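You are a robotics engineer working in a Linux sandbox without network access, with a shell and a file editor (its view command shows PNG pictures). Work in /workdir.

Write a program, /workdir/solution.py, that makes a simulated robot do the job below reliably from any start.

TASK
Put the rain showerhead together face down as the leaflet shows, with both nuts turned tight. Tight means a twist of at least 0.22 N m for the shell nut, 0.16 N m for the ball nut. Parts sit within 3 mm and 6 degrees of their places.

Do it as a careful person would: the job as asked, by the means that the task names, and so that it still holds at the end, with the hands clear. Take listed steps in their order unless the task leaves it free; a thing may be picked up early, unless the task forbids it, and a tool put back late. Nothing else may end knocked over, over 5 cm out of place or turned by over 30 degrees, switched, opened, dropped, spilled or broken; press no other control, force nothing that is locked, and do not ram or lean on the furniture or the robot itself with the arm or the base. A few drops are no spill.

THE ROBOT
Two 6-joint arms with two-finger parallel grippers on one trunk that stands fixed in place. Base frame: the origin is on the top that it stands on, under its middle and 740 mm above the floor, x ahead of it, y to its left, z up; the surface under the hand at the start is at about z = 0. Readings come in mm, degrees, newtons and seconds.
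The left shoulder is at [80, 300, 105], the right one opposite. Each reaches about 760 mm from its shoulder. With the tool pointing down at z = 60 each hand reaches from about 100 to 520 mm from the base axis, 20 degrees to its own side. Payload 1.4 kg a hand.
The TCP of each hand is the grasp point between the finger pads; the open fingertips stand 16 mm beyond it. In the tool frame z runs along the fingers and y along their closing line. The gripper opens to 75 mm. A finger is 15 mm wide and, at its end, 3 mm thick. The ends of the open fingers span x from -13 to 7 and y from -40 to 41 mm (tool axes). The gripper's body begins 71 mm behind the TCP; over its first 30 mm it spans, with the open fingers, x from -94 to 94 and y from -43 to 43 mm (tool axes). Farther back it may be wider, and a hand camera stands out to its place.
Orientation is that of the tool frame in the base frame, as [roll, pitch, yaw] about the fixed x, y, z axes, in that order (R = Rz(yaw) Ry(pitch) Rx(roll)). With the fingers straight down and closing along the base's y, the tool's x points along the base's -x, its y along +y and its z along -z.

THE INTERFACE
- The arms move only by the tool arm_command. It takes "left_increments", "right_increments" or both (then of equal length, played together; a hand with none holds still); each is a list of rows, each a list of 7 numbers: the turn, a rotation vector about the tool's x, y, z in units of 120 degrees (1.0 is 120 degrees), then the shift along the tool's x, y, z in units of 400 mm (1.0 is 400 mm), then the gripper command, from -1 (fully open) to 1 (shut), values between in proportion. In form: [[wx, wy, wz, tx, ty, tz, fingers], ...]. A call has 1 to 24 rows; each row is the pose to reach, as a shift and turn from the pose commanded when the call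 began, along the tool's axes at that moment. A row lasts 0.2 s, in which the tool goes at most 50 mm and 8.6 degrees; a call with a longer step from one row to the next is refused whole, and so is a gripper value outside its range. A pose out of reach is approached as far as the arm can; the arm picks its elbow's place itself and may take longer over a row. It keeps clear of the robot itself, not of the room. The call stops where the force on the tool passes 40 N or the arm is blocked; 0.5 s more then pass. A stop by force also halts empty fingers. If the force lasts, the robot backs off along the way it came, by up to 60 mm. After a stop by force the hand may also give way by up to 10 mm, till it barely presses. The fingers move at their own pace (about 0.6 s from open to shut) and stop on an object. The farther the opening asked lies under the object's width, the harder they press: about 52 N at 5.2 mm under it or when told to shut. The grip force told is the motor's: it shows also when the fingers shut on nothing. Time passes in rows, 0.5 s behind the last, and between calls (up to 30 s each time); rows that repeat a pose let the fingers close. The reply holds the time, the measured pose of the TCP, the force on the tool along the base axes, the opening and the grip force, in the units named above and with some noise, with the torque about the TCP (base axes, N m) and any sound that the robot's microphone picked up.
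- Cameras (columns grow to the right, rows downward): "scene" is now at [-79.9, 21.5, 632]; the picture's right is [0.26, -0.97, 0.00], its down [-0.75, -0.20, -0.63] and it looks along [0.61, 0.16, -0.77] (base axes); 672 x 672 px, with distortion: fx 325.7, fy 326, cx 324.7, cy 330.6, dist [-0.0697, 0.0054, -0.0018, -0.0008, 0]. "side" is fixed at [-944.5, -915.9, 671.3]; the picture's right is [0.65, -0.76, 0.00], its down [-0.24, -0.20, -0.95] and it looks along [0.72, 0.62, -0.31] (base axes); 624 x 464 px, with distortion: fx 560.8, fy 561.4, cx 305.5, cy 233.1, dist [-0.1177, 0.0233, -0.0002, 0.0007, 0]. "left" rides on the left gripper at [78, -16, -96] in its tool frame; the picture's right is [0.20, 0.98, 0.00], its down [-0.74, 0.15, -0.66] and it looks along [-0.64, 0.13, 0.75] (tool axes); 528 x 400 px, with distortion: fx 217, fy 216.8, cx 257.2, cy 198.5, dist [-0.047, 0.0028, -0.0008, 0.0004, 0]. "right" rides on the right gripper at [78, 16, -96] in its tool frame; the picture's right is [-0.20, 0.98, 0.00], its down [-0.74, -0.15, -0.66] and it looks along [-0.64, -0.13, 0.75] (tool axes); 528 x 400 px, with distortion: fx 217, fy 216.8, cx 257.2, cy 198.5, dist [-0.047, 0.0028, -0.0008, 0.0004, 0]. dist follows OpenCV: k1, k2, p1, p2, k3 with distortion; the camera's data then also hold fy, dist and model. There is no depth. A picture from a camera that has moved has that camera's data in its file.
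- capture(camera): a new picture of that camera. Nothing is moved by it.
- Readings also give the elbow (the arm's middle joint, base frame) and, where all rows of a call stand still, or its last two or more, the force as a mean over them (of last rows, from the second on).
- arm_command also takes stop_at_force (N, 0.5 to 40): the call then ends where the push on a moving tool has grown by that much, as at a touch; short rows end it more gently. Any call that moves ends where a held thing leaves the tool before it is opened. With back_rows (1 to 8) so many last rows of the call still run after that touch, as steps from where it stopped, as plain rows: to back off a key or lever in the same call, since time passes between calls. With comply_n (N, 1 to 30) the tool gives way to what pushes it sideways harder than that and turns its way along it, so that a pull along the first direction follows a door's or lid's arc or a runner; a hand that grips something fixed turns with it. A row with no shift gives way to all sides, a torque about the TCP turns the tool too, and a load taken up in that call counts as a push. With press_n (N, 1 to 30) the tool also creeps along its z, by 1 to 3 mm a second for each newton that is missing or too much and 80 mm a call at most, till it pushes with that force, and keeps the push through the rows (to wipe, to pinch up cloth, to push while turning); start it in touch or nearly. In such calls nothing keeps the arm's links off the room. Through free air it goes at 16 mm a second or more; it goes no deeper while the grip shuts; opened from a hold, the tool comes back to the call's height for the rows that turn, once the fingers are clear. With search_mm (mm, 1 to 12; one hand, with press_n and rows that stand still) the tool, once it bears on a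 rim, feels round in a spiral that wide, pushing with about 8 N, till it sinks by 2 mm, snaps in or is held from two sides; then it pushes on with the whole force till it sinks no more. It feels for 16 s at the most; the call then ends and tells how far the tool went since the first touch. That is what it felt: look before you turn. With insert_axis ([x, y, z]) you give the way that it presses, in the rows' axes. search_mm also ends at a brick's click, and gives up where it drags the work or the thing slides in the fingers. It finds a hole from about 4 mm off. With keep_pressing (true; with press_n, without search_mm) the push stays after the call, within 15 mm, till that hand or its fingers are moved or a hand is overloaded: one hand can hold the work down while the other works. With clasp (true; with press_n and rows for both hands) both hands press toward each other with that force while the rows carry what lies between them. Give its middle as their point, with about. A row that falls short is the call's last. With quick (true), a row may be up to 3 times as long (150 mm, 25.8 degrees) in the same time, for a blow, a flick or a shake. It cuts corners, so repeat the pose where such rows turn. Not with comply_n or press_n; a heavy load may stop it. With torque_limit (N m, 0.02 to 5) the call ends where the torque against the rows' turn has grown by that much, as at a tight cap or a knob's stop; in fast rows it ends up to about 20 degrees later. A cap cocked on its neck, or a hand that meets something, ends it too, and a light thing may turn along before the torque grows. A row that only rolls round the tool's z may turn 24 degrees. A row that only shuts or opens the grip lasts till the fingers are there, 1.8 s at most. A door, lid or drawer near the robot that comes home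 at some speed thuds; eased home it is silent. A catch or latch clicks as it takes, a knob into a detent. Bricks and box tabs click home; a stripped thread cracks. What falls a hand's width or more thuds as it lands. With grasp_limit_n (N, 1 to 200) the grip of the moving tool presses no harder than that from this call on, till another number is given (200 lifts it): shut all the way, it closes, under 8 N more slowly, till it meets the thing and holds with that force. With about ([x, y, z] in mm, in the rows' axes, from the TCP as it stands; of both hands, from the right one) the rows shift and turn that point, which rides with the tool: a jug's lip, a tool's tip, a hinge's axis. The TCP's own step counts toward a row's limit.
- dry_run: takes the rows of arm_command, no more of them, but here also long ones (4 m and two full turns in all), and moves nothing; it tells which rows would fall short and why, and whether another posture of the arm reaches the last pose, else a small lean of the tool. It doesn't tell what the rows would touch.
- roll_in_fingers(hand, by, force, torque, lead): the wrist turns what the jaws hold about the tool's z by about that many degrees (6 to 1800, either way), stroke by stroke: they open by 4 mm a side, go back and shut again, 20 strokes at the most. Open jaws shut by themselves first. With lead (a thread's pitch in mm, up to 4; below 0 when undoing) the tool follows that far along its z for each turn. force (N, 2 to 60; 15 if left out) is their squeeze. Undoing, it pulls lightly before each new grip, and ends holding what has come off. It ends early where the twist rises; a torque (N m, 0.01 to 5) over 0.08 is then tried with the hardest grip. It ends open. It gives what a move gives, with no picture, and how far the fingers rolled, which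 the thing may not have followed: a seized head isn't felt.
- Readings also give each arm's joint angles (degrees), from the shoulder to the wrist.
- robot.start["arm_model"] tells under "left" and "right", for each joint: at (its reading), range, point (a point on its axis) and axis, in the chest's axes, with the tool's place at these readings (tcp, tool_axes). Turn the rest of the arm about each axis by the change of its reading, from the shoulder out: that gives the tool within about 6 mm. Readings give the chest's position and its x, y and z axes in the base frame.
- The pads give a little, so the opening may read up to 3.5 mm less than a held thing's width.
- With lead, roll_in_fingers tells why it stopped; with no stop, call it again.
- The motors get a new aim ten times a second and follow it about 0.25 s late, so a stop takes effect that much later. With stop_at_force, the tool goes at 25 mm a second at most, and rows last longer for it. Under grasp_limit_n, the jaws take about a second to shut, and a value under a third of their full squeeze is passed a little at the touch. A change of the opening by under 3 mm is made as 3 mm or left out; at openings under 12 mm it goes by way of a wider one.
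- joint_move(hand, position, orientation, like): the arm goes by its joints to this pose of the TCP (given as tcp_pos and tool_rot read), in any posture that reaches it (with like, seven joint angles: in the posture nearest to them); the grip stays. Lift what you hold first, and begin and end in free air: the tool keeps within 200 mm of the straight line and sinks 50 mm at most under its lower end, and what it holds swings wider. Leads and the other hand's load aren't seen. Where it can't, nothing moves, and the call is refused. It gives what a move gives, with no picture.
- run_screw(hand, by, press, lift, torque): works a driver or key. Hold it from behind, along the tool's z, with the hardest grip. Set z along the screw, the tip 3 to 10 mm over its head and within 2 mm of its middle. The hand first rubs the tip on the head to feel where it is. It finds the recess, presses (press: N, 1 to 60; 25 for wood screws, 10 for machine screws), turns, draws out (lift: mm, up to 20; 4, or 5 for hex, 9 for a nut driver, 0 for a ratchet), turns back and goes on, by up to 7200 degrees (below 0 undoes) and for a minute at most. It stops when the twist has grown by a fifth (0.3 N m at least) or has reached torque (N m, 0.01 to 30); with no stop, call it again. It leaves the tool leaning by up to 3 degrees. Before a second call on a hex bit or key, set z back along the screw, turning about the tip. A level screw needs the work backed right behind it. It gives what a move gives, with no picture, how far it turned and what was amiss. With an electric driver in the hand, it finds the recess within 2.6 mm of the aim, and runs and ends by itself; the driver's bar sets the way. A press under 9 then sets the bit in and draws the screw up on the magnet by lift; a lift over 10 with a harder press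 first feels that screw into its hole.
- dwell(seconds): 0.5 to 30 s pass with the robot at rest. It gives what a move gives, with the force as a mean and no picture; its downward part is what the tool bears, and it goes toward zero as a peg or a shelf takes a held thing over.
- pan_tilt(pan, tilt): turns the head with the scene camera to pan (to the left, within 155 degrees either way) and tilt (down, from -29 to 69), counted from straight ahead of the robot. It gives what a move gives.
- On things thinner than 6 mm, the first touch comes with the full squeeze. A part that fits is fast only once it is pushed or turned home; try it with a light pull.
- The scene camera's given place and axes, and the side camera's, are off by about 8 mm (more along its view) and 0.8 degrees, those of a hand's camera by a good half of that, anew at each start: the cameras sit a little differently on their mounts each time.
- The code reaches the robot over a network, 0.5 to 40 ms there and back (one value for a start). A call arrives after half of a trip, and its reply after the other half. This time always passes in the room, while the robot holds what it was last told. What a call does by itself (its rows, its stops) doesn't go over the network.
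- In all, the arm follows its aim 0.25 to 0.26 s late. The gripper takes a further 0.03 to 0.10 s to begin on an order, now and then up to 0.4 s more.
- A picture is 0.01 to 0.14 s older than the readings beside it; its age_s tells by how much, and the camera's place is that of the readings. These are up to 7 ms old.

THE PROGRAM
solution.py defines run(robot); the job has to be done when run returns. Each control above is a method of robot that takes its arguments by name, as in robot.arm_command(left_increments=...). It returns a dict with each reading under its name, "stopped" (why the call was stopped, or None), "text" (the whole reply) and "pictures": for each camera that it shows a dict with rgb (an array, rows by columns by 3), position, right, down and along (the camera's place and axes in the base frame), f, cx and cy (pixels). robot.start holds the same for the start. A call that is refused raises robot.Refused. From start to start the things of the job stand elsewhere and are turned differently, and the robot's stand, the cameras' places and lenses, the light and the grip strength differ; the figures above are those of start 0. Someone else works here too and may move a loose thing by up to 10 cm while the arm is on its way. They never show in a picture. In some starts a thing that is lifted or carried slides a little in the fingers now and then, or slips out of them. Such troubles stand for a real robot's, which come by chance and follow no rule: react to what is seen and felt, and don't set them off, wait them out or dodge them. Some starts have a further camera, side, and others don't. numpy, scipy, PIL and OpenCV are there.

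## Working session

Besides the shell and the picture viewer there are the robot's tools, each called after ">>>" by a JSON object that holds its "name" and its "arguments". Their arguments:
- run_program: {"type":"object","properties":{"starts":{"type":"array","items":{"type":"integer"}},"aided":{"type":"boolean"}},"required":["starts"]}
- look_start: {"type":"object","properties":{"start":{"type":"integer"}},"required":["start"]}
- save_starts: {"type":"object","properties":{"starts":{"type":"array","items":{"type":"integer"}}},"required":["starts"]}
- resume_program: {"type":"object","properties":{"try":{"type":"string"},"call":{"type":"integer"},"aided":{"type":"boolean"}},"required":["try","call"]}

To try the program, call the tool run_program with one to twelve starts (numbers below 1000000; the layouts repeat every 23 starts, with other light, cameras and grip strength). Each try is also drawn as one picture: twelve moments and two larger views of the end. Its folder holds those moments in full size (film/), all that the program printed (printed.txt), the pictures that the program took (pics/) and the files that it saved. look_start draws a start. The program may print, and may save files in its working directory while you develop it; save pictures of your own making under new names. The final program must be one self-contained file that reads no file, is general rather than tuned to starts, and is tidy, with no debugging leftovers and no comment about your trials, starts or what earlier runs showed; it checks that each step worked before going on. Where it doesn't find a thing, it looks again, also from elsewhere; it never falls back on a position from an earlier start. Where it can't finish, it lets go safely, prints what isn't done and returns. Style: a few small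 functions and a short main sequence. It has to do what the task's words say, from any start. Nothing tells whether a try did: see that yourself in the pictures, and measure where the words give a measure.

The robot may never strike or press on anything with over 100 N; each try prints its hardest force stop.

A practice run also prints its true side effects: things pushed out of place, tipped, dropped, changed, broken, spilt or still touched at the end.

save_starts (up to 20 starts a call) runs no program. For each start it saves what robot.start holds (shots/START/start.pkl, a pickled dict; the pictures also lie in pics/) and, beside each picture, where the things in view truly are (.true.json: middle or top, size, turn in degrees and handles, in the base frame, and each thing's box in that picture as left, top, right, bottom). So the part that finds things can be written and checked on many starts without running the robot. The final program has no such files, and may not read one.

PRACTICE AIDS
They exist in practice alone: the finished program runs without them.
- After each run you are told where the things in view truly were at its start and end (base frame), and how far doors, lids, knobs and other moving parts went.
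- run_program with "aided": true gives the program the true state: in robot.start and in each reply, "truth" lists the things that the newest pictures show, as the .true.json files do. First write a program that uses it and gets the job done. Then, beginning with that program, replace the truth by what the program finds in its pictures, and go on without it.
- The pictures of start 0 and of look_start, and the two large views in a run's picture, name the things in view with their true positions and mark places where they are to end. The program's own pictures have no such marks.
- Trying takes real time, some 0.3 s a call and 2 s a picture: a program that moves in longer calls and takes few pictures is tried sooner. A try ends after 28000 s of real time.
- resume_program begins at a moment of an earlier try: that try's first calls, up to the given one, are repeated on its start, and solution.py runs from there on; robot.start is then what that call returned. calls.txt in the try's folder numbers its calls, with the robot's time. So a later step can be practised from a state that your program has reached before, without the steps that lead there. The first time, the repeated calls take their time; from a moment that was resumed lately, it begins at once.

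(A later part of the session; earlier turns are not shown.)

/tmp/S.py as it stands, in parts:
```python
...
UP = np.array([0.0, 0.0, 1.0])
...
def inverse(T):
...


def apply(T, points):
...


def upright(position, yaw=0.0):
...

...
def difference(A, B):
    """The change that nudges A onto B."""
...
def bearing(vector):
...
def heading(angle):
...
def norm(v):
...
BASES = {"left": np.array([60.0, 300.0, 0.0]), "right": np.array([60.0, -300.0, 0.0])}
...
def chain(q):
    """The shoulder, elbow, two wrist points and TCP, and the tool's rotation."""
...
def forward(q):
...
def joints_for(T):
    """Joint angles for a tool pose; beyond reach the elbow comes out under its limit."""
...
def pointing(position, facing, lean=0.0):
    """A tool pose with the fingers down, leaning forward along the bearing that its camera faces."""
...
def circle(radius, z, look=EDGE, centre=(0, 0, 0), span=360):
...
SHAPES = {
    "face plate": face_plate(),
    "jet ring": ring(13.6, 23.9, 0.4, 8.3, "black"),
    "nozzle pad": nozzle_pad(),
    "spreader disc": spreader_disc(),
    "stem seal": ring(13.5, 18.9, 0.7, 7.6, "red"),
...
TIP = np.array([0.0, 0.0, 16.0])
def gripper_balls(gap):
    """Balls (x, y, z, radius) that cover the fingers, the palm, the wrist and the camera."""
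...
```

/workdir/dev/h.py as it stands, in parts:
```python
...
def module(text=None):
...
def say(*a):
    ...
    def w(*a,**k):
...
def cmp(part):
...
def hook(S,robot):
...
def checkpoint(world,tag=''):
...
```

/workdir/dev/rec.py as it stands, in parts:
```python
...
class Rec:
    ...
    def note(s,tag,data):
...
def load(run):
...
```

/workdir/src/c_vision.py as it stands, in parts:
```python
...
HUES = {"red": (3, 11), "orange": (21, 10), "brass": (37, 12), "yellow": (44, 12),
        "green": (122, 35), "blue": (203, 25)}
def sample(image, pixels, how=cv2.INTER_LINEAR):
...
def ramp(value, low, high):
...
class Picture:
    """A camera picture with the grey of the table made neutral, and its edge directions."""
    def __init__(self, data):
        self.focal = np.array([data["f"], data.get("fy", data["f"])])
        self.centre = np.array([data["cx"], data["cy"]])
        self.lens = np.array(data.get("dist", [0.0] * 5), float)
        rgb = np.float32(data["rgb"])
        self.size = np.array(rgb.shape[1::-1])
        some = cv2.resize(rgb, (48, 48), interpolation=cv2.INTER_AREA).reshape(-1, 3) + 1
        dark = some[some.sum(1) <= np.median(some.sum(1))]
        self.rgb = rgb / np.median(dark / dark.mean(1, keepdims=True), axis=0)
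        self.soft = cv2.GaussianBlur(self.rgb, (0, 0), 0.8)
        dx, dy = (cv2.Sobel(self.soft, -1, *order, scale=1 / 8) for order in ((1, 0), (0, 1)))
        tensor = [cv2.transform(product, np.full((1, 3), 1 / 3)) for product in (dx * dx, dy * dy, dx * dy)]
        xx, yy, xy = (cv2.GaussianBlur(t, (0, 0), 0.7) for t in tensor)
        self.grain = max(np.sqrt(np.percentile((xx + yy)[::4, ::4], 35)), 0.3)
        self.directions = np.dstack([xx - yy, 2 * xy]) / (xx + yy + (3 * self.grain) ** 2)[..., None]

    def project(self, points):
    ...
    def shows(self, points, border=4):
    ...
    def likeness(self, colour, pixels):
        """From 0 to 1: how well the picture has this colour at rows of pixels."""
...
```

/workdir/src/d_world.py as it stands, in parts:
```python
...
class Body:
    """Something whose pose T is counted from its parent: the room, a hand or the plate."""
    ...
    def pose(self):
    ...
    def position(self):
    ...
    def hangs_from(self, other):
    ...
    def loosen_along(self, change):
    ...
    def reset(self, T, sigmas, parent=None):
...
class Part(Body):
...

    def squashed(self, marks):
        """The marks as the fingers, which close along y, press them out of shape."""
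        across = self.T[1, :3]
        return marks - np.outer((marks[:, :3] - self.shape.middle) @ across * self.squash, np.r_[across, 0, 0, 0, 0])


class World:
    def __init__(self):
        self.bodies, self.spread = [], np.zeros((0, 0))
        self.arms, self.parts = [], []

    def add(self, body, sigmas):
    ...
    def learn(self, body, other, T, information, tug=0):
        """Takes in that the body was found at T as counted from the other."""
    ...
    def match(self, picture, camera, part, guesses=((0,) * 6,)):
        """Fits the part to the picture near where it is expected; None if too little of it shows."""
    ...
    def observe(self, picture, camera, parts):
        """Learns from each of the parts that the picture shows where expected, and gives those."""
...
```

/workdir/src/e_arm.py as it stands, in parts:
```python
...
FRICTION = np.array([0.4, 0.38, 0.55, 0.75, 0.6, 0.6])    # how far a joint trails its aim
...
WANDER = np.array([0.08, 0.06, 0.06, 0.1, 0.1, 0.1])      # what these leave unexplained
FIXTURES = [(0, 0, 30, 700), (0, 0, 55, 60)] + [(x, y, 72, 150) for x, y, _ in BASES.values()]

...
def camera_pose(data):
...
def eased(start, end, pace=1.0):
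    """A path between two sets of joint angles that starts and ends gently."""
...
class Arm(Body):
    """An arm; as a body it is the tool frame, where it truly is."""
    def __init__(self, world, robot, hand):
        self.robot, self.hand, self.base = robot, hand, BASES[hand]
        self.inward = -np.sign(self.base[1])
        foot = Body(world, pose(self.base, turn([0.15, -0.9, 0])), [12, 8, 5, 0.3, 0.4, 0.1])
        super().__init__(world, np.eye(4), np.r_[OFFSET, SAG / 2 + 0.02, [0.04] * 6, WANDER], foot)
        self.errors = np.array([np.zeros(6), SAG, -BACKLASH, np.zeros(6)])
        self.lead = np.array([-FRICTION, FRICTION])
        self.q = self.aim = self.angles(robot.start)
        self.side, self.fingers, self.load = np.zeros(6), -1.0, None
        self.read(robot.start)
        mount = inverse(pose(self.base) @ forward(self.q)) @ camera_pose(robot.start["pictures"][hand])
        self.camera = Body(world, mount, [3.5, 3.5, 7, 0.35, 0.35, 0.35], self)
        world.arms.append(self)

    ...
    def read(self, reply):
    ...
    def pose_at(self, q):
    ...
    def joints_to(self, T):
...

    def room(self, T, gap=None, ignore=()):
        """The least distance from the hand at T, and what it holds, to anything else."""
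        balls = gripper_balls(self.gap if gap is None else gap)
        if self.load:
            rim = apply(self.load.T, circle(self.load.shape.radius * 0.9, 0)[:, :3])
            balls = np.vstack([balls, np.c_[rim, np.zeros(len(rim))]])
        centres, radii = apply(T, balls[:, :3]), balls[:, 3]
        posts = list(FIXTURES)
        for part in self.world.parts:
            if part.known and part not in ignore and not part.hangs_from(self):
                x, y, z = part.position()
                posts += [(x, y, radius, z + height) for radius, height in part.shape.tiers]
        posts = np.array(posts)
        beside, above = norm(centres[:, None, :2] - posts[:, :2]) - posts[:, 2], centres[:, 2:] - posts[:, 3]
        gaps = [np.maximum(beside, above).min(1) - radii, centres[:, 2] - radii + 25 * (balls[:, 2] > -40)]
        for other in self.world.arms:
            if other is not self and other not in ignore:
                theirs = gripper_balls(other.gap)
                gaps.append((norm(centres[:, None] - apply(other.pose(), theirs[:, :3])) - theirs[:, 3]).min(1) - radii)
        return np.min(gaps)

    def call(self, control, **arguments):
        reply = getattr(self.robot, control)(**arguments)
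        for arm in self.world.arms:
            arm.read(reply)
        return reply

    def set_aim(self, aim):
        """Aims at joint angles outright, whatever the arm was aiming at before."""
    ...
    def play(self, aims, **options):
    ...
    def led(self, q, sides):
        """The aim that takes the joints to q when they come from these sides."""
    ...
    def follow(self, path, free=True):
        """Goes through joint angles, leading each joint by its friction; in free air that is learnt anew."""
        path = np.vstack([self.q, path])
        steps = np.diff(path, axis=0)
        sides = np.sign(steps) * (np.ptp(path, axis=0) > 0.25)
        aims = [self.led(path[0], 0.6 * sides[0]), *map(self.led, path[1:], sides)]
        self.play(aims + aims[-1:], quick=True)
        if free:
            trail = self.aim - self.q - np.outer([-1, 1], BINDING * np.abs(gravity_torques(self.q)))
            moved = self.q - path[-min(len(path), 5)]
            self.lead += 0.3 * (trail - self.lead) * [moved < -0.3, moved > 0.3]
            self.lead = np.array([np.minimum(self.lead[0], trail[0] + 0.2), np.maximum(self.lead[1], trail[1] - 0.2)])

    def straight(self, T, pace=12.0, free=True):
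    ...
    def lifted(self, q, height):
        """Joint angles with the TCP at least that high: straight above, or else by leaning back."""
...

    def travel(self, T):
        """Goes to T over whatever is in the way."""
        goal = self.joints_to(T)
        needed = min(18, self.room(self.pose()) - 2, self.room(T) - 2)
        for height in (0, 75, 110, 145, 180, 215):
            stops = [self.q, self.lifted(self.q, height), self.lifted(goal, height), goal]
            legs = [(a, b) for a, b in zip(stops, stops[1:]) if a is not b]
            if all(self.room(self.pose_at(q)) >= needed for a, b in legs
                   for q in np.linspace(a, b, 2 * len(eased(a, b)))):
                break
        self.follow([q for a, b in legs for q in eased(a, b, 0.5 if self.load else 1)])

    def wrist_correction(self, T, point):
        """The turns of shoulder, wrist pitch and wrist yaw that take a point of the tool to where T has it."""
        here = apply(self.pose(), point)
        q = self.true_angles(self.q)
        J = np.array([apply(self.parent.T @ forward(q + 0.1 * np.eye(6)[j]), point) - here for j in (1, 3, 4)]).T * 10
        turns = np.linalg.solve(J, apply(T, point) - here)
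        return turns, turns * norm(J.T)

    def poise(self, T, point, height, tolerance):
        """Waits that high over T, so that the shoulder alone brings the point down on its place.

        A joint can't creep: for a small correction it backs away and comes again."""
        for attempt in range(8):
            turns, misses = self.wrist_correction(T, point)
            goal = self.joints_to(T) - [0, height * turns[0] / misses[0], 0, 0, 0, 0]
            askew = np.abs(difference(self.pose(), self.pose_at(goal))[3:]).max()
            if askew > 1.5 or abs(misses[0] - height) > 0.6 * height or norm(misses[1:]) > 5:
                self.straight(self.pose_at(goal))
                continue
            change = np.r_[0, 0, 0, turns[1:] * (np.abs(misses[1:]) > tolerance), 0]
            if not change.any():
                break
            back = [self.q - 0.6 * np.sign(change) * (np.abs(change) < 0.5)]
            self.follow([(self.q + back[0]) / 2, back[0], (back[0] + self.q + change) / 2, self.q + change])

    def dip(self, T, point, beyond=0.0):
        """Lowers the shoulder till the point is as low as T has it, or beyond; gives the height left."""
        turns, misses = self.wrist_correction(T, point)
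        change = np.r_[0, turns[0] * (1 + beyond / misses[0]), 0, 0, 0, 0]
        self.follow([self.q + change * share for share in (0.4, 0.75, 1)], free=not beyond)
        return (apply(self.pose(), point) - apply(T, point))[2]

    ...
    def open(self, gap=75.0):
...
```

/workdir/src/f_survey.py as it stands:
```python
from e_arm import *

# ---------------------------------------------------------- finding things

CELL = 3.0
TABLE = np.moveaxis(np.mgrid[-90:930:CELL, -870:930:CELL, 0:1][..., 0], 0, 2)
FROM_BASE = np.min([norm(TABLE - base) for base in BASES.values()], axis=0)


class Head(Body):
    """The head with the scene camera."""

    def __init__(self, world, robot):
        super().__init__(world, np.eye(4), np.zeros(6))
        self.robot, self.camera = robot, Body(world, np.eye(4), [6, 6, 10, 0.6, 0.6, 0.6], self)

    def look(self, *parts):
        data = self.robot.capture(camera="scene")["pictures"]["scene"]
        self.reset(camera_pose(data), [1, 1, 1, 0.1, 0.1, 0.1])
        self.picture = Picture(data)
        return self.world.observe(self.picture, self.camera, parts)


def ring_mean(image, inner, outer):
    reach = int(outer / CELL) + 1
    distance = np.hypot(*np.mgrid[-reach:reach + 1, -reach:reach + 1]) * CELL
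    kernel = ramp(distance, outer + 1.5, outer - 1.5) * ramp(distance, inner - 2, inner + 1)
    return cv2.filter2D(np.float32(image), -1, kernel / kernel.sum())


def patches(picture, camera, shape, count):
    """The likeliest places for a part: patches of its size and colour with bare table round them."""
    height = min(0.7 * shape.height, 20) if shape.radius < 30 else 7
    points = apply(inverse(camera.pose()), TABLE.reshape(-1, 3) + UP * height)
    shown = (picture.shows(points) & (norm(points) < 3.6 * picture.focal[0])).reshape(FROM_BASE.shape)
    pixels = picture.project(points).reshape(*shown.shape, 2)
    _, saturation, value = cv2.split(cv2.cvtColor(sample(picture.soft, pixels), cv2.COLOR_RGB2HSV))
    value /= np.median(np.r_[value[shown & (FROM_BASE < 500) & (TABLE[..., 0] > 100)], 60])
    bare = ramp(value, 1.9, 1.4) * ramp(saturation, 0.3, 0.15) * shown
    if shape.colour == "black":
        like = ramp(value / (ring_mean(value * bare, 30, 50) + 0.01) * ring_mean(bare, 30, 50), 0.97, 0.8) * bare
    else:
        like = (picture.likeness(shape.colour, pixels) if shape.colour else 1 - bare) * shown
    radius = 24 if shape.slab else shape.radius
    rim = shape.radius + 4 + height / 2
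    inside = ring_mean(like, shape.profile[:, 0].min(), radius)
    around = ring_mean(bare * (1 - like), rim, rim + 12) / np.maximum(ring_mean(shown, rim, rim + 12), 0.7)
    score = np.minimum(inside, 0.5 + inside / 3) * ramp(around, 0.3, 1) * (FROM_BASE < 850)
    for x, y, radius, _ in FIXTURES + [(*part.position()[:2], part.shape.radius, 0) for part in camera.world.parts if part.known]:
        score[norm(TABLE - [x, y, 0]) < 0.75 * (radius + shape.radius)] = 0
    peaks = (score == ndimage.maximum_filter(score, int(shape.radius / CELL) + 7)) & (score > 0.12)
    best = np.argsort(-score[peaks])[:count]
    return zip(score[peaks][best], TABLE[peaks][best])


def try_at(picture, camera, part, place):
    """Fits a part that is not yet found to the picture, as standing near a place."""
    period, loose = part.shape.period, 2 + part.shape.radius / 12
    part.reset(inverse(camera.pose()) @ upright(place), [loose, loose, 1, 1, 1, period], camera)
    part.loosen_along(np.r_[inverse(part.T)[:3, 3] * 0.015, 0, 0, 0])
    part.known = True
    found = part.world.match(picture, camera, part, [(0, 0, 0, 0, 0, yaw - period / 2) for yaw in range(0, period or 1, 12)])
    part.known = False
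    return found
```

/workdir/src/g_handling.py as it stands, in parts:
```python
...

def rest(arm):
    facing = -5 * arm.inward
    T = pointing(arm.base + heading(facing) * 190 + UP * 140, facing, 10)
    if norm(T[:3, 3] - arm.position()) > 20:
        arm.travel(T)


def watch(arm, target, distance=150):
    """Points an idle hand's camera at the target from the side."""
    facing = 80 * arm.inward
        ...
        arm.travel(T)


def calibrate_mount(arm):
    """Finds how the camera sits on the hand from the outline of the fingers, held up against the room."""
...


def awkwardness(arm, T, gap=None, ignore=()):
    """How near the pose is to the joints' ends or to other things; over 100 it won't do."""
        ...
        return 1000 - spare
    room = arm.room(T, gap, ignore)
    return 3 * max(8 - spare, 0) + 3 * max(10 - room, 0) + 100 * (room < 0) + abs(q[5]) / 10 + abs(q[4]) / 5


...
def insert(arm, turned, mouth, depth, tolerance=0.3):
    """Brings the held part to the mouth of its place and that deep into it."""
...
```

View /workdir/m1.png

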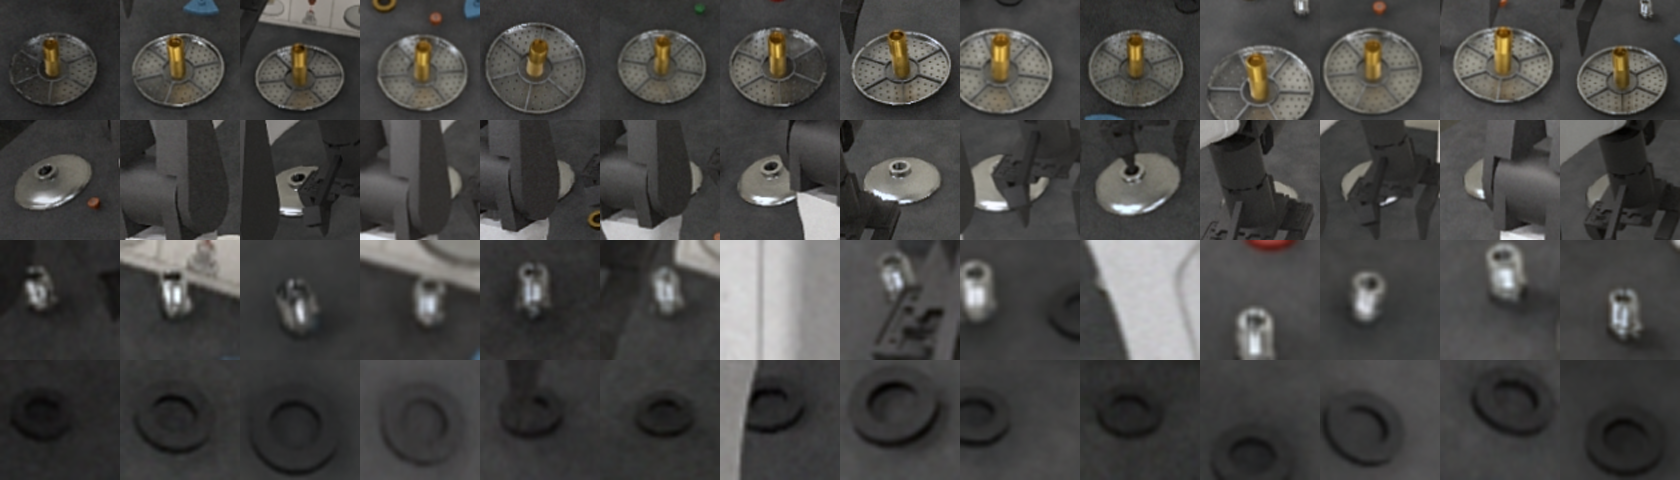

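```bash
cd /workdir && python - <<'E'
def sub(f,a,b):
    s=open(f).read(); assert a in s,(f,a); open(f,'w').write(s.replace(a,b))
sub('src/c_vision.py','''        self.directions = np.dstack''','''        self.slope = np.sqrt(xx + yy)
        self.directions = np.dstack''')
sub('src/e_arm.py','''FIXTURES = [(0, 0, 30, 700), (0, 0, 55, 60)] + [(x, y, 72, 150) for x, y, _ in BASES.values()]''','''FIXTURES = [(0, 0, 50, 700)] + [(x, y, 72, 150) for x, y, _ in BASES.values()]    # x, y, radius, height''')
s=open('src/e_arm.py').read()
a=s.index('    def room('); b=s.index('    def call(')
s=s[:a]+'''    def room(self, q, gap=None, ignore=()):
        """The least distance from the hand at q, and what it holds, to anything else."""
        balls = gripper_balls(self.gap if gap is None else gap)
        if self.load:
            rim = apply(self.load.T, circle(self.load.shape.radius * 0.9, 0)[::2, :3])
            balls = np.vstack([balls, np.c_[rim, np.zeros(len(rim))], np.r_[self.load.T[:3, 3], 0]])
        centres, radii = apply(self.pose_at(q), balls[:, :3]), balls[:, 3]
        posts = list(FIXTURES)
        for part in self.world.parts:
            if part.known and part not in ignore and not part.hangs_from(self):
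                x, y, z = part.position()
                posts += [(x, y, radius, z + height) for radius, height in part.shape.tiers]
        posts = np.array(posts)
        beside, above = norm(centres[:, None, :2] - posts[:, :2]) - posts[:, 2], centres[:, 2:] - posts[:, 3]
        limbs = np.c_[np.linspace(*chain(q)[0][:2], 8) + self.base, np.full(8, 50)]
        for other in self.world.arms:
            if other is not self and other not in ignore:
                theirs = gripper_balls(other.gap)
                limbs = np.vstack([limbs, np.c_[apply(other.pose(), theirs[:, :3]), theirs[:, 3] + 60]])
        to_limbs = (norm(centres[radii > 0, None] - limbs[:, :3]) - limbs[:, 3]).min(1) - radii[radii > 0]
        to_table = centres[:, 2] + 25 * (balls[:, 2] > -40)
        return min(to_limbs.min(), (np.minimum(np.maximum(beside, above).min(1), to_table) - radii).min())

'''+s[b:]
a=s.index('    def travel('); b=s.index('    def wrist_correction(')
s=s[:a]+'''    def drawn_in(self, q):
        """Joint angles with the hand near enough to the arm's foot to swing round."""
        T = forward(q)
        excess = norm(T[:2, 3]) - 345
        return joints_for(pose(-heading(bearing(T[:3, 3])) * excess) @ T) if excess > 45 else q

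    def travel(self, T):
        """Goes to T over whatever is in the way."""
        goal = self.joints_to(T)
        needed = min(18, self.room(self.q) - 2, self.room(goal) - 2)
        hanging = self.position()[2] - self.load.position()[2] if self.load else TIP[2]
        far, swings = norm((T - self.pose())[:2, 3]) > 50, abs(goal[0] - self.q[0]) > 12
        for height in (0, 52, 75, 100, 125, 150, 175)[int(far):]:
            high = [self.lifted(q, height + hanging) for q in (self.q, goal)]
            stops = [self.q, high[0], *(map(self.drawn_in, high) if far and swings else ()), high[1], goal]
            legs = [(a, b) for a, b in zip(stops, stops[1:]) if a is not b]
            if all(self.room(q) >= needed for a, b in legs for q in np.linspace(a, b, 2 * len(eased(a, b)))):
                break
        self.follow([q for a, b in legs for q in eased(a, b, 0.6 if self.load else 1)])

'''+s[b:]
a=s.index('    def poise('); b=s.index('    def dip(')
s=s[:a]+'''    def poise(self, T, point, height, tolerance):
        """Waits that high over T, so that the shoulder alone brings the point down on its place."""
        for attempt in range(14):
            turns, misses = self.wrist_correction(T, point)
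            goal = self.pose_at(self.joints_to(T) - [0, height * turns[0] / misses[0], 0, 0, 0, 0])
            askew = np.abs(difference(self.pose(), goal)[3:]).max()
            if attempt < 4 and (askew > 1.5 or abs(misses[0] - height) > 2 + height / 5 or norm(misses[1:]) > 5):
                self.straight(goal)
            elif np.abs(misses[1:]).max() > tolerance:
                self.nudge(np.clip(turns[1:], -0.8, 0.8) * (np.abs(misses[1:]) > 0.7 * tolerance))
            else:
                break

    def nudge(self, turns):
        """Pitches and yaws the wrist a little. A joint can't creep, so it gets a short kick."""
        start, still, sides = self.pose(), self.led(self.q, 0), np.sign(turns)
        which = (sides > 0).astype(int), [0, 1]
        kick = np.r_[0, 0, 0, sides * self.least_kick[which] + 2.3 * turns, 0]
        self.play([still, still + kick, still], quick=True)
        short = (turns + self.wrist_correction(start, TIP)[0][1:]) * sides
        self.least_kick[which] = np.clip(self.least_kick[which] + np.clip(1.5 * short, -0.3, 0.3), 0.5, 2.5)

'''+s[b:]
s=s.replace('''        self.lead = np.array([-FRICTION, FRICTION])
''','''        self.lead, self.least_kick = np.array([-FRICTION, FRICTION]), np.array([[1.3, 1.1]] * 2)
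''')
s=s.replace('''            self.lead = np.array([np.minimum(self.lead[0], trail[0] + 0.2), np.maximum(self.lead[1], trail[1] - 0.2)])
''','''            self.lead = np.clip([np.minimum(self.lead[0], trail[0] + 0.2), np.maximum(self.lead[1], trail[1] - 0.2)], -2, 2)
''')
s+='''

def rest(arm):
    facing = -5 * arm.inward
    T = pointing(arm.base + heading(facing) * 190 + UP * 140, facing, 10)
    if norm(T[:3, 3] - arm.position()) > 20:
        arm.travel(T)
'''
open('src/e_arm.py','w').write(s)
s=open('src/g_handling.py').read()
a=s.index('def rest('); b=s.index('def watch('); s=s[:a]+s[b:]
a=s.index('def calibrate_mount('); b=s.index('def awkwardness('); cal=s[a:b]; s=s[:a]+s[b:]
s=s.replace('room = arm.room(T, gap, ignore)','room = arm.room(q, gap, ignore)')
open('src/g_handling.py','w').write(s)
open('src/f_survey.py','w').write('''from e_arm import *

# ---------------------------------------------------------- finding things

CELL = 3.0
TABLE = np.moveaxis(np.mgrid[-90:930:CELL, -870:990:CELL, 0:1][..., 0], 0, 2)
FROM_BASE = np.min([norm(TABLE - base) for base in BASES.values()], axis=0)

# The share of its marks that has to agree before a patch is taken for the part.
PROOF = {"face plate": 0.44, "jet ring": 0.56, "spreader disc": 0.64, "back shell": 0.66,
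         "ball joint": 0.6, "ball nut": 0.6, "inlet strainer": 0.45}

# Outlooks for a hand's camera: the arm's swing and the hand's twist toward the middle, its lean and its reach.
NEAR_OUTLOOKS = [(15, 20, 0, 230), (40, -40, 5, 230), (25, 50, 20, 260), (-5, -25, 15, 270)]
FAR_OUTLOOKS = [(-30, 0, 10, 200), (-70, 0, 10, 200), (-70, 80, 0, 190), (-20, 95, 0, 190), (5, 0, 30, 340),
                (50, 50, 0, 200), (50, -95, 0, 190), (0, -95, 0, 190)]


class Head(Body):
    """The head with the scene camera."""

    def __init__(self, world, robot):
        super().__init__(world, np.eye(4), np.zeros(6))
        self.robot, self.camera = robot, Body(world, np.eye(4), [6, 6, 10, 0.6, 0.6, 0.6], self)

    def look(self, *parts):
        data = self.robot.capture(camera="scene")["pictures"]["scene"]
        self.reset(camera_pose(data), [1, 1, 1, 0.1, 0.1, 0.1])
        self.picture = Picture(data)
        return self.world.observe(self.picture, self.camera, parts)


'''+cal+'''def ring_mean(image, inner, outer):
    reach = int(outer / CELL) + 1
    distance = np.hypot(*np.mgrid[-reach:reach + 1, -reach:reach + 1]) * CELL
    kernel = ramp(distance, outer + 1.5, outer - 1.5) * ramp(distance, inner - 2, inner + 1)
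    return cv2.filter2D(np.float32(image), -1, kernel / kernel.sum())


def clearance(world, places, but=None):
    """How far places on the table are from the nearest thing."""
    things = FIXTURES + [(*part.position()[:2], part.shape.radius, 0) for part in world.parts
                         if part.known and part.parent is None and part is not but]
    return np.min([norm(places - [x, y, 0]) - radius for x, y, radius, _ in things], axis=0)


def patches(eye, shape):
    """The likeliest places for a part, with a score: patches of its size and colour with bare table round them."""
    picture, height = eye.picture, min(0.7 * shape.height, 20) if shape.radius < 30 else 7
    points = apply(inverse(eye.camera.pose()), TABLE.reshape(-1, 3) + UP * height)
    shown = (picture.shows(points) & (norm(points) < 3.6 * picture.focal[0])).reshape(FROM_BASE.shape)
    pixels = picture.project(points).reshape(*shown.shape, 2)
    _, saturation, value = cv2.split(cv2.cvtColor(sample(picture.soft, pixels), cv2.COLOR_RGB2HSV))
    level = np.median(np.r_[value[shown & (FROM_BASE < 500) & (TABLE[..., 0] > 100)], 60])
    grey, bright = ramp(saturation, 0.3, 0.15) * shown, ramp(value / level, 1.4, 1.9)
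    bare = grey * (1 - bright)
    if shape.colour == "black":
        like = ramp(value * ring_mean(bare, 30, 50) / (ring_mean(value * bare, 30, 50) + 0.01), 0.97, 0.8) * bare
    elif shape.colour:
        like = picture.likeness(shape.colour, pixels) * shown
    else:
        like = np.maximum(bright, ramp(sample(picture.slope, pixels) / level, 0.04, 0.1)) * cv2.erode(grey, np.ones((3, 3)))
    rim = shape.radius + 4 + height / 2
    inside = ring_mean(like, shape.profile[:, 0].min() * (height < 10), 24 if shape.slab else shape.radius)
    around = ring_mean(bare * (1 - like), rim, rim + 12) / np.maximum(ring_mean(shown, rim, rim + 12), 0.7)
    score = np.minimum(inside, 0.5 + inside / 3) * ramp(around, 0.3, 1) * (FROM_BASE < 870)
    peaks = (score == ndimage.maximum_filter(score, int(shape.radius / CELL) + 9)) & (score > 0.25)
    peaks[peaks] = clearance(eye.world, TABLE[peaks]) > shape.radius / 3
    best = np.argsort(-score[peaks])[:8 if shape.slab else 4]
    return zip(score[peaks][best], TABLE[peaks][best])


def try_at(eye, part, place):
    """Fits a part that is not found yet to the picture, as standing near a place."""
    period, loose = part.shape.period, 2 + part.shape.radius / 12
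    part.reset(inverse(eye.camera.pose()) @ upright(place), [loose, loose, 1, 1, 1, period], eye.camera)
    part.loosen_along(np.r_[inverse(part.T)[:3, 3] * 0.015, 0, 0, 0])
    part.known = True
    yaws = np.arange(0, period or 1, 12) - period / 2
    found = part.world.match(eye.picture, eye.camera, part, np.outer(yaws, np.eye(6)[5]))
    part.forget()
    return found


def discover(eye):
    """Looks in the eye's newest picture for the parts that are not found yet."""
    world, finds = eye.world, []
    for name, part in {part.name: part for part in world.missing()}.items():
        for score, place in patches(eye, part.shape):
            found = try_at(eye, part, place)
            if found and found.colour > 0.5:
                doubts = sum(name == other and norm(place - where) < 25 for other, where in world.doubts)
                finds.append((found.agreement - PROOF.get(name, 0.55) + min(score - 0.65, 0) / 2 - 0.1 * doubts, name, found))
    for merit, name, found in sorted(finds, key=lambda each: -each[0]):
        part = next((part for part in world.missing() if part.name == name), None)
        T = eye.camera.pose() @ found.T
        if merit > 0 and part and clearance(world, T[:3, 3]) > part.shape.radius / 3:
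            part.reset(upright(T[:3, 3] * [1, 1, 0], bearing(T[:3, 0])), [50, 50, 0.1, 0.05, 0.05, 20 * bool(part.shape.period)])
            part.known = True
            world.learn(part, eye.camera, found.T, found.information, found.tug)


def scan(eye):
    """Takes a picture, gets its bearings from the parts that it knows, and looks for the others."""
    def order(part):
        return part.shape.colour not in HUES, part.name == "nozzle pad", norm(part.position() - eye.camera.position())

    eye.look(*sorted((part for part in eye.world.parts if part.known and part.parent is None and
                      (order(part)[2] < 520 or isinstance(eye, Head) and not order(part)[0])), key=order))
    discover(eye)


def scan_from_head(world, pans=(5, 45, -35)):
    for pan in pans:
        if world.missing():
            world.arms[0].call("pan_tilt", pan=pan, tilt=52)
            scan(world.head)


def scan_from_hand(arm, swing, twist, lean, reach):
    arm.fingers = -1.0
    arm.travel(pointing(arm.base + heading(swing * arm.inward) * reach + UP * 150, (swing + twist) * arm.inward, lean))
    scan(arm)


def search(world):
    """Looks from more and more places till every part is found."""
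    for arm in world.arms:
        rest(arm)
    scan_from_head(world)
    for arm in world.arms:
        for outlook in FAR_OUTLOOKS + NEAR_OUTLOOKS:
            if world.missing():
                scan_from_hand(arm, *outlook)
                scan_from_head(world, [-35 * arm.inward])
        rest(arm)


def survey(world):
    """Finds the parts, and by them how far the arms' readings are out."""
    for arm in world.arms:
        arm.set_aim(arm.q - [0, 4, 0, 0, 0, 0])
        calibrate_mount(arm)
        rest(arm)
    scan_from_head(world)
    for arm in world.arms:
        for outlook in NEAR_OUTLOOKS:
            scan_from_hand(arm, *outlook)
        rest(arm)
    search(world)
''')
sub('src/d_world.py','''    def squashed(self, marks):''','''    def forget(self):
        self.known, self.squash = False, 0.0
        self.reset(self.pose(), np.zeros(6))

    def squashed(self, marks):''')
sub('src/d_world.py','''        self.arms, self.parts = [], []
''','''        self.arms, self.doubts = [], []
        self.parts = [Part(self, name) for name in SHAPES for _ in range(6 if name == "nozzle pad" else 1)]
        self.plate = self.parts[0]

    def missing(self):
        return [part for part in self.parts if not part.known]
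''')
E
cat > dev/ed.py <<'E'
def sub(f,a,b):
    f='/workdir/'+f; s=open(f).read(); assert s.count(a)==1,(f,a,s.count(a)); open(f,'w').write(s.replace(a,b))
def between(f,a,b,new):
    "replaces from the start of a up to the start of b (or the end)"
    f='/workdir/'+f; s=open(f).read(); i=s.index(a); j=s.index(b,i+1) if b else len(s); open(f,'w').write(s[:i]+new+s[j:])
E
cat > dev/x5.py <<'E'
from h import *
S=module(); globals().update({k:v for k,v in vars(S).items() if k[0]!='_' and k!='run'})
def run(robot):
    r=hook(S,robot); w=World(); [Arm(w,r,h) for h in BASES]; w.head=Head(w,r); ALL={}
    disc=S.discover
    def d(eye):
        for t in r.truth or []: ALL[t['name'],tuple(np.round(t['centre'][:2]))]=t
        m=w.missing(); disc(eye); r.note('cam',eye.camera.pose())
        for p in m:
            if p.known: say('FOUND',cmp(p))
    S.discover=d
    S.survey(w); say('SURVEYED',w.missing()); checkpoint(w)
    for arm in w.arms:
        for o in FAR_OUTLOOKS:
            S.scan_from_hand(arm,*o); r.pan_tilt(pan=-35*arm.inward,tilt=52); S.scan(w.head)
        rest(arm); say(arm,arm.errors[0],arm.parent.T[:3,3]-arm.base)
    r.truth=list(ALL.values()); r.note('all',r.truth)
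    for p in w.parts: say(p.known,cmp(p))
    checkpoint(w)
E
python -c "
import sys; sys.path.insert(0,'dev')
import x5"
```

```text
(no output)
```

>>> {"name": "run_program", "arguments": {"starts": [14,2,18,19,4,9], "aided": true}}

```text
start 14: the program ran to its end; ended at 122 s after 100 calls; force stops 0; side effects: none; picture: runs/039_start14/film.png
truly, at the start (base frame, mm): face plate middle [436.0, 119.0, 38.0], turned -148.0 degrees; nozzle pad middle [332.0, 339.0, 10.0], turned -37.0 degrees; nozzle pad middle [363.0, 236.0, 10.0], turned 61.0 degrees; nozzle pad middle [378.0, -266.0, 10.0], turned 106.0 degrees; nozzle pad middle [325.0, -156.0, 10.0], turned 152.0 degrees; nozzle pad middle [299.0, -35.0, 10.0], turned 110.0 degrees; nozzle pad middle [155.0, -119.0, 10.0], turned 18.0 degrees; jet ring middle [196.0, -11.0, 4.0], turned -116.0 degrees; spreader disc middle [442.0, 438.0, 7.0], turned 11.0 degrees; stem seal middle [116.0, 85.0, 4.0], turned 62.0 degrees; back shell middle [822.0, 379.0, 17.0], turned 140.0 degrees; flow limiter middle [431.0, -35.0, 6.0], turned 148.0 degrees; ball seat middle [72.0, -60.0, 5.0], turned -12.0 degrees; ball joint middle [629.0, 438.0, 20.0], turned -111.0 degrees; inlet strainer middle [674.0, 508.0, 8.0], turned -144.0 degrees; shell nut middle [556.0, 222.0, 5.0], turned 67.0 degrees
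truly, at the end (base frame, mm): face plate middle [436.0, 119.0, 38.0], turned -148.0 degrees; nozzle pad middle [332.0, 339.0, 10.0], turned -37.0 degrees; nozzle pad middle [363.0, 236.0, 10.0], turned 61.0 degrees; nozzle pad middle [378.0, -266.0, 10.0], turned 106.0 degrees; nozzle pad middle [325.0, -156.0, 10.0], turned 152.0 degrees; nozzle pad middle [299.0, -35.0, 10.0], turned 110.0 degrees; nozzle pad middle [155.0, -119.0, 10.0], turned 18.0 degrees; jet ring middle [196.0, -11.0, 4.0], turned -116.0 degrees; spreader disc middle [442.0, 438.0, 7.0], turned 11.0 degrees; stem seal middle [116.0, 85.0, 4.0], turned 62.0 degrees; back shell middle [822.0, 379.0, 17.0], turned 140.0 degrees; flow limiter middle [431.0, -35.0, 6.0], turned 148.0 degrees; ball seat middle [72.0, -60.0, 5.0], turned -12.0 degrees; ball joint middle [629.0, 438.0, 20.0], turned -111.0 degrees; inlet strainer middle [674.0, 508.0, 8.0], turned -144.0 degrees; shell nut middle [556.0, 222.0, 5.0], turned 67.0 degrees

start 2: the program ran to its end; ended at 116 s after 98 calls; force stops 0; side effects: none; picture: runs/039_start2/film.png
truly, at the start (base frame, mm): face plate middle [421.0, -174.0, 38.0], turned -58.0 degrees; nozzle pad middle [394.0, -339.0, 10.0], turned -171.0 degrees; nozzle pad middle [218.0, -267.0, 10.0], turned -56.0 degrees; nozzle pad middle [348.0, -641.0, 10.0], turned 177.0 degrees; nozzle pad middle [448.0, -426.0, 10.0], turned -6.0 degrees; nozzle pad middle [643.0, -585.0, 10.0], turned 163.0 degrees; nozzle pad middle [479.0, -548.0, 10.0], turned -82.0 degrees; jet ring middle [282.0, -498.0, 4.0], turned -83.0 degrees; spreader disc middle [186.0, 81.0, 7.0], turned -148.0 degrees; stem seal middle [580.0, -326.0, 4.0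], turned -156.0 degrees; back shell middle [408.0, 136.0, 17.0], turned 178.0 degrees; flow limiter middle [215.0, -405.0, 6.0], turned 3.0 degrees; ball seat middle [550.0, -451.0, 5.0], turned 145.0 degrees; ball joint middle [185.0, -144.0, 20.0], turned 115.0 degrees; inlet strainer middle [439.0, -1.0, 8.0], turned 158.0 degrees; shell nut middle [511.0, 11.0, 5.0], turned 8.0 degrees
truly, at the end (base frame, mm): face plate middle [421.0, -174.0, 38.0], turned -58.0 degrees; nozzle pad middle [394.0, -339.0, 10.0], turned -171.0 degrees; nozzle pad middle [218.0, -267.0, 10.0], turned -56.0 degrees; nozzle pad middle [348.0, -641.0, 10.0], turned 177.0 degrees; nozzle pad middle [448.0, -426.0, 10.0], turned -6.0 degrees; nozzle pad middle [643.0, -585.0, 10.0], turned 163.0 degrees; nozzle pad middle [479.0, -548.0, 10.0], turned -82.0 degrees; jet ring middle [282.0, -498.0, 4.0], turned -83.0 degrees; spreader disc middle [186.0, 81.0, 7.0], turned -148.0 degrees; stem seal middle [580.0, -326.0, 4.0], turned -156.0 degrees; back shell middle [408.0, 136.0, 17.0], turned 178.0 degrees; flow limiter middle [215.0, -405.0, 6.0], turned 3.0 degrees; ball seat middle [550.0, -451.0, 5.0], turned 145.0 degrees; ball joint middle [185.0, -144.0, 20.0], turned 115.0 degrees; inlet strainer middle [439.0, -1.0, 8.0], turned 158.0 degrees; shell nut middle [511.0, 11.0, 5.0], turned 8.0 degrees

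start 18: the program ran to its end; ended at 139 s after 115 calls; force stops 0; side effects: none; picture: runs/039_start18/film.png
truly, at the start (base frame, mm): face plate middle [297.0, 252.0, 38.0], turned 179.0 degrees; nozzle pad middle [429.0, -8.0, 10.0], turned -165.0 degrees; nozzle pad middle [247.0, 20.0, 10.0], turned 160.0 degrees; nozzle pad middle [536.0, -122.0, 10.0], turned 158.0 degrees; nozzle pad middle [420.0, -115.0, 10.0], turned 47.0 degrees; nozzle pad middle [461.0, 116.0, 10.0], turned -28.0 degrees; nozzle pad middle [346.0, 7.0, 10.0], turned 79.0 degrees; jet ring middle [386.0, 439.0, 4.0], turned -130.0 degrees; spreader disc middle [117.0, 486.0, 7.0], turned -136.0 degrees; stem seal middle [442.0, 325.0, 4.0], turned -74.0 degrees; back shell middle [440.0, 711.0, 17.0], turned -2.0 degrees; flow limiter middle [539.0, 317.0, 6.0], turned -93.0 degrees; ball seat middle [75.0, 160.0, 5.0], turned -150.0 degrees; ball joint middle [277.0, 461.0, 20.0], turned 157.0 degrees; inlet strainer middle [119.0, 616.0, 8.0], turned -132.0 degrees; shell nut middle [386.0, 565.0, 5.0], turned -9.0 degrees
truly, at the end (base frame, mm): face plate middle [297.0, 252.0, 38.0], turned 179.0 degrees; nozzle pad middle [429.0, -8.0, 10.0], turned -165.0 degrees; nozzle pad middle [247.0, 20.0, 10.0], turned 160.0 degrees; nozzle pad middle [536.0, -122.0, 10.0], turned 158.0 degrees; nozzle pad middle [420.0, -115.0, 10.0], turned 47.0 degrees; nozzle pad middle [461.0, 116.0, 10.0], turned -28.0 degrees; nozzle pad middle [346.0, 7.0, 10.0], turned 79.0 degrees; jet ring middle [386.0, 439.0, 4.0], turned -130.0 degrees; spreader disc middle [117.0, 486.0, 7.0], turned -136.0 degrees; stem seal middle [442.0, 325.0, 4.0], turned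 -74.0 degrees; back shell middle [440.0, 711.0, 17.0], turned -2.0 degrees; flow limiter middle [539.0, 317.0, 6.0], turned -93.0 degrees; ball seat middle [75.0, 160.0, 5.0], turned -150.0 degrees; ball joint middle [277.0, 461.0, 20.0], turned 157.0 degrees; inlet strainer middle [119.0, 616.0, 8.0], turned -132.0 degrees; shell nut middle [386.0, 565.0, 5.0], turned -9.0 degrees

start 19: the program ran to its end; ended at 119 s after 103 calls; force stops 0; side effects: none; picture: runs/039_start19/film.png
truly, at the start (base frame, mm): face plate middle [536.0, 242.0, 38.0], turned 54.0 degrees; nozzle pad middle [438.0, 357.0, 10.0], turned 43.0 degrees; nozzle pad middle [391.0, 175.0, 10.0], turned -131.0 degrees; nozzle pad middle [149.0, -79.0, 10.0], turned -75.0 degrees; nozzle pad middle [342.0, 105.0, 10.0], turned -18.0 degrees; nozzle pad middle [78.0, 155.0, 10.0], turned -87.0 degrees; nozzle pad middle [391.0, -211.0, 10.0], turned -15.0 degrees; jet ring middle [473.0, 101.0, 4.0], turned -58.0 degrees; spreader disc middle [224.0, 473.0, 7.0], turned 141.0 degrees; stem seal middle [404.0, 19.0, 4.0], turned -9.0 degrees; back shell middle [740.0, 480.0, 17.0], turned -79.0 degrees; flow limiter middle [371.0, -77.0, 6.0], turned -68.0 degrees; ball seat middle [275.0, -27.0, 5.0], turned 80.0 degrees; ball joint middle [604.0, 118.0, 20.0], turned 39.0 degrees; inlet strainer middle [386.0, 319.0, 8.0], turned -6.0 degrees; shell nut middle [689.0, 328.0, 5.0], turned 68.0 degrees
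truly, at the end (base frame, mm): face plate middle [536.0, 242.0, 38.0], turned 54.0 degrees; nozzle pad middle [438.0, 357.0, 10.0], turned 43.0 degrees; nozzle pad middle [391.0, 175.0, 10.0], turned -131.0 degrees; nozzle pad middle [149.0, -79.0, 10.0], turned -75.0 degrees; nozzle pad middle [342.0, 105.0, 10.0], turned -18.0 degrees; nozzle pad middle [78.0, 155.0, 10.0], turned -87.0 degrees; nozzle pad middle [391.0, -211.0, 10.0], turned -15.0 degrees; jet ring middle [473.0, 101.0, 4.0], turned -58.0 degrees; spreader disc middle [224.0, 473.0, 7.0], turned 141.0 degrees; stem seal middle [404.0, 19.0, 4.0], turned -9.0 degrees; back shell middle [740.0, 480.0, 17.0], turned -79.0 degrees; flow limiter middle [371.0, -77.0, 6.0], turned -68.0 degrees; ball seat middle [275.0, -27.0, 5.0], turned 80.0 degrees; ball joint middle [604.0, 118.0, 20.0], turned 39.0 degrees; inlet strainer middle [386.0, 319.0, 8.0], turned -6.0 degrees; shell nut middle [689.0, 328.0, 5.0], turned 68.0 degrees

start 4: the program ran to its end; ended at 143 s after 122 calls; force stops 0; side effects: none; picture: runs/039_start4/film.png
truly, at the start (base frame, mm): face plate middle [378.0, 56.0, 38.0], turned -92.0 degrees; nozzle pad middle [266.0, 92.0, 10.0], turned -1.0 degrees; nozzle pad middle [372.0, -393.0, 10.0], turned -66.0 degrees; nozzle pad middle [425.0, -88.0, 10.0], turned -120.0 degrees; nozzle pad middle [179.0, -238.0, 10.0], turned -173.0 degrees; nozzle pad middle [362.0, -273.0, 10.0], turned 62.0 degrees; nozzle pad middle [480.0, -326.0, 10.0], turned -55.0 degrees; jet ring middle [535.0, -23.0, 4.0], turned -158.0 degrees; spreader disc middle [155.0, 131.0, 7.0], turned -96.0 degrees; stem seal middle [246.0, -29.0, 4.0], turned -4.0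 degrees; back shell middle [456.0, 376.0, 17.0], turned -90.0 degrees; flow limiter middle [232.0, -166.0, 6.0], turned 14.0 degrees; ball seat middle [563.0, -318.0, 5.0], turned -154.0 degrees; ball joint middle [292.0, 533.0, 20.0], turned -106.0 degrees; inlet strainer middle [344.0, 531.0, 8.0], turned 51.0 degrees; shell nut middle [510.0, 228.0, 5.0], turned -4.0 degrees
truly, at the end (base frame, mm): face plate middle [378.0, 56.0, 38.0], turned -92.0 degrees; nozzle pad middle [266.0, 92.0, 10.0], turned -1.0 degrees; nozzle pad middle [372.0, -393.0, 10.0], turned -66.0 degrees; nozzle pad middle [425.0, -88.0, 10.0], turned -120.0 degrees; nozzle pad middle [179.0, -238.0, 10.0], turned -173.0 degrees; nozzle pad middle [362.0, -273.0, 10.0], turned 62.0 degrees; nozzle pad middle [480.0, -326.0, 10.0], turned -55.0 degrees; jet ring middle [535.0, -23.0, 4.0], turned -158.0 degrees; spreader disc middle [155.0, 131.0, 7.0], turned -96.0 degrees; stem seal middle [246.0, -29.0, 4.0], turned -4.0 degrees; back shell middle [456.0, 376.0, 17.0], turned -90.0 degrees; flow limiter middle [232.0, -166.0, 6.0], turned 14.0 degrees; ball seat middle [563.0, -318.0, 5.0], turned -154.0 degrees; ball joint middle [292.0, 533.0, 20.0], turned -106.0 degrees; inlet strainer middle [344.0, 531.0, 8.0], turned 51.0 degrees; shell nut middle [510.0, 228.0, 5.0], turned -4.0 degrees

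start 9: the program ran to its end; ended at 131 s after 113 calls; force stops 0; side effects: none; picture: runs/039_start9/film.png
truly, at the start (base frame, mm): face plate middle [316.0, 131.0, 38.0], turned 82.0 degrees; nozzle pad middle [520.0, -157.0, 10.0], turned -108.0 degrees; nozzle pad middle [289.0, 315.0, 10.0], turned 136.0 degrees; nozzle pad middle [331.0, -51.0, 10.0], turned -105.0 degrees; nozzle pad middle [489.0, 78.0, 10.0], turned 94.0 degrees; nozzle pad middle [340.0, -165.0, 10.0], turned -17.0 degrees; nozzle pad middle [359.0, -262.0, 10.0], turned 93.0 degrees; jet ring middle [112.0, -66.0, 4.0], turned -8.0 degrees; spreader disc middle [325.0, 480.0, 7.0], turned 21.0 degrees; stem seal middle [212.0, -20.0, 4.0], turned 73.0 degrees; back shell middle [594.0, 569.0, 17.0], turned 177.0 degrees; flow limiter middle [212.0, -226.0, 6.0], turned 104.0 degrees; ball seat middle [389.0, 9.0, 5.0], turned 137.0 degrees; ball joint middle [539.0, 143.0, 20.0], turned 138.0 degrees; inlet strainer middle [432.0, 140.0, 8.0], turned 37.0 degrees; shell nut middle [447.0, 243.0, 5.0], turned -87.0 degrees
truly, at the end (base frame, mm): face plate middle [316.0, 131.0, 38.0], turned 82.0 degrees; nozzle pad middle [520.0, -157.0, 10.0], turned -108.0 degrees; nozzle pad middle [289.0, 315.0, 10.0], turned 136.0 degrees; nozzle pad middle [331.0, -51.0, 10.0], turned -105.0 degrees; nozzle pad middle [489.0, 78.0, 10.0], turned 94.0 degrees; nozzle pad middle [340.0, -165.0, 10.0], turned -17.0 degrees; nozzle pad middle [359.0, -262.0, 10.0], turned 93.0 degrees; jet ring middle [112.0, -66.0, 4.0], turned -8.0 degrees; spreader disc middle [325.0, 480.0, 7.0], turned 21.0 degrees; stem seal middle [212.0, -20.0, 4.0], turned 73.0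 degrees; back shell middle [594.0, 569.0, 17.0], turned 177.0 degrees; flow limiter middle [212.0, -226.0, 6.0], turned 104.0 degrees; ball seat middle [389.0, 9.0, 5.0], turned 137.0 degrees; ball joint middle [539.0, 143.0, 20.0], turned 138.0 degrees; inlet strainer middle [432.0, 140.0, 8.0], turned 37.0 degrees; shell nut middle [447.0, 243.0, 5.0], turned -87.0 degrees
```

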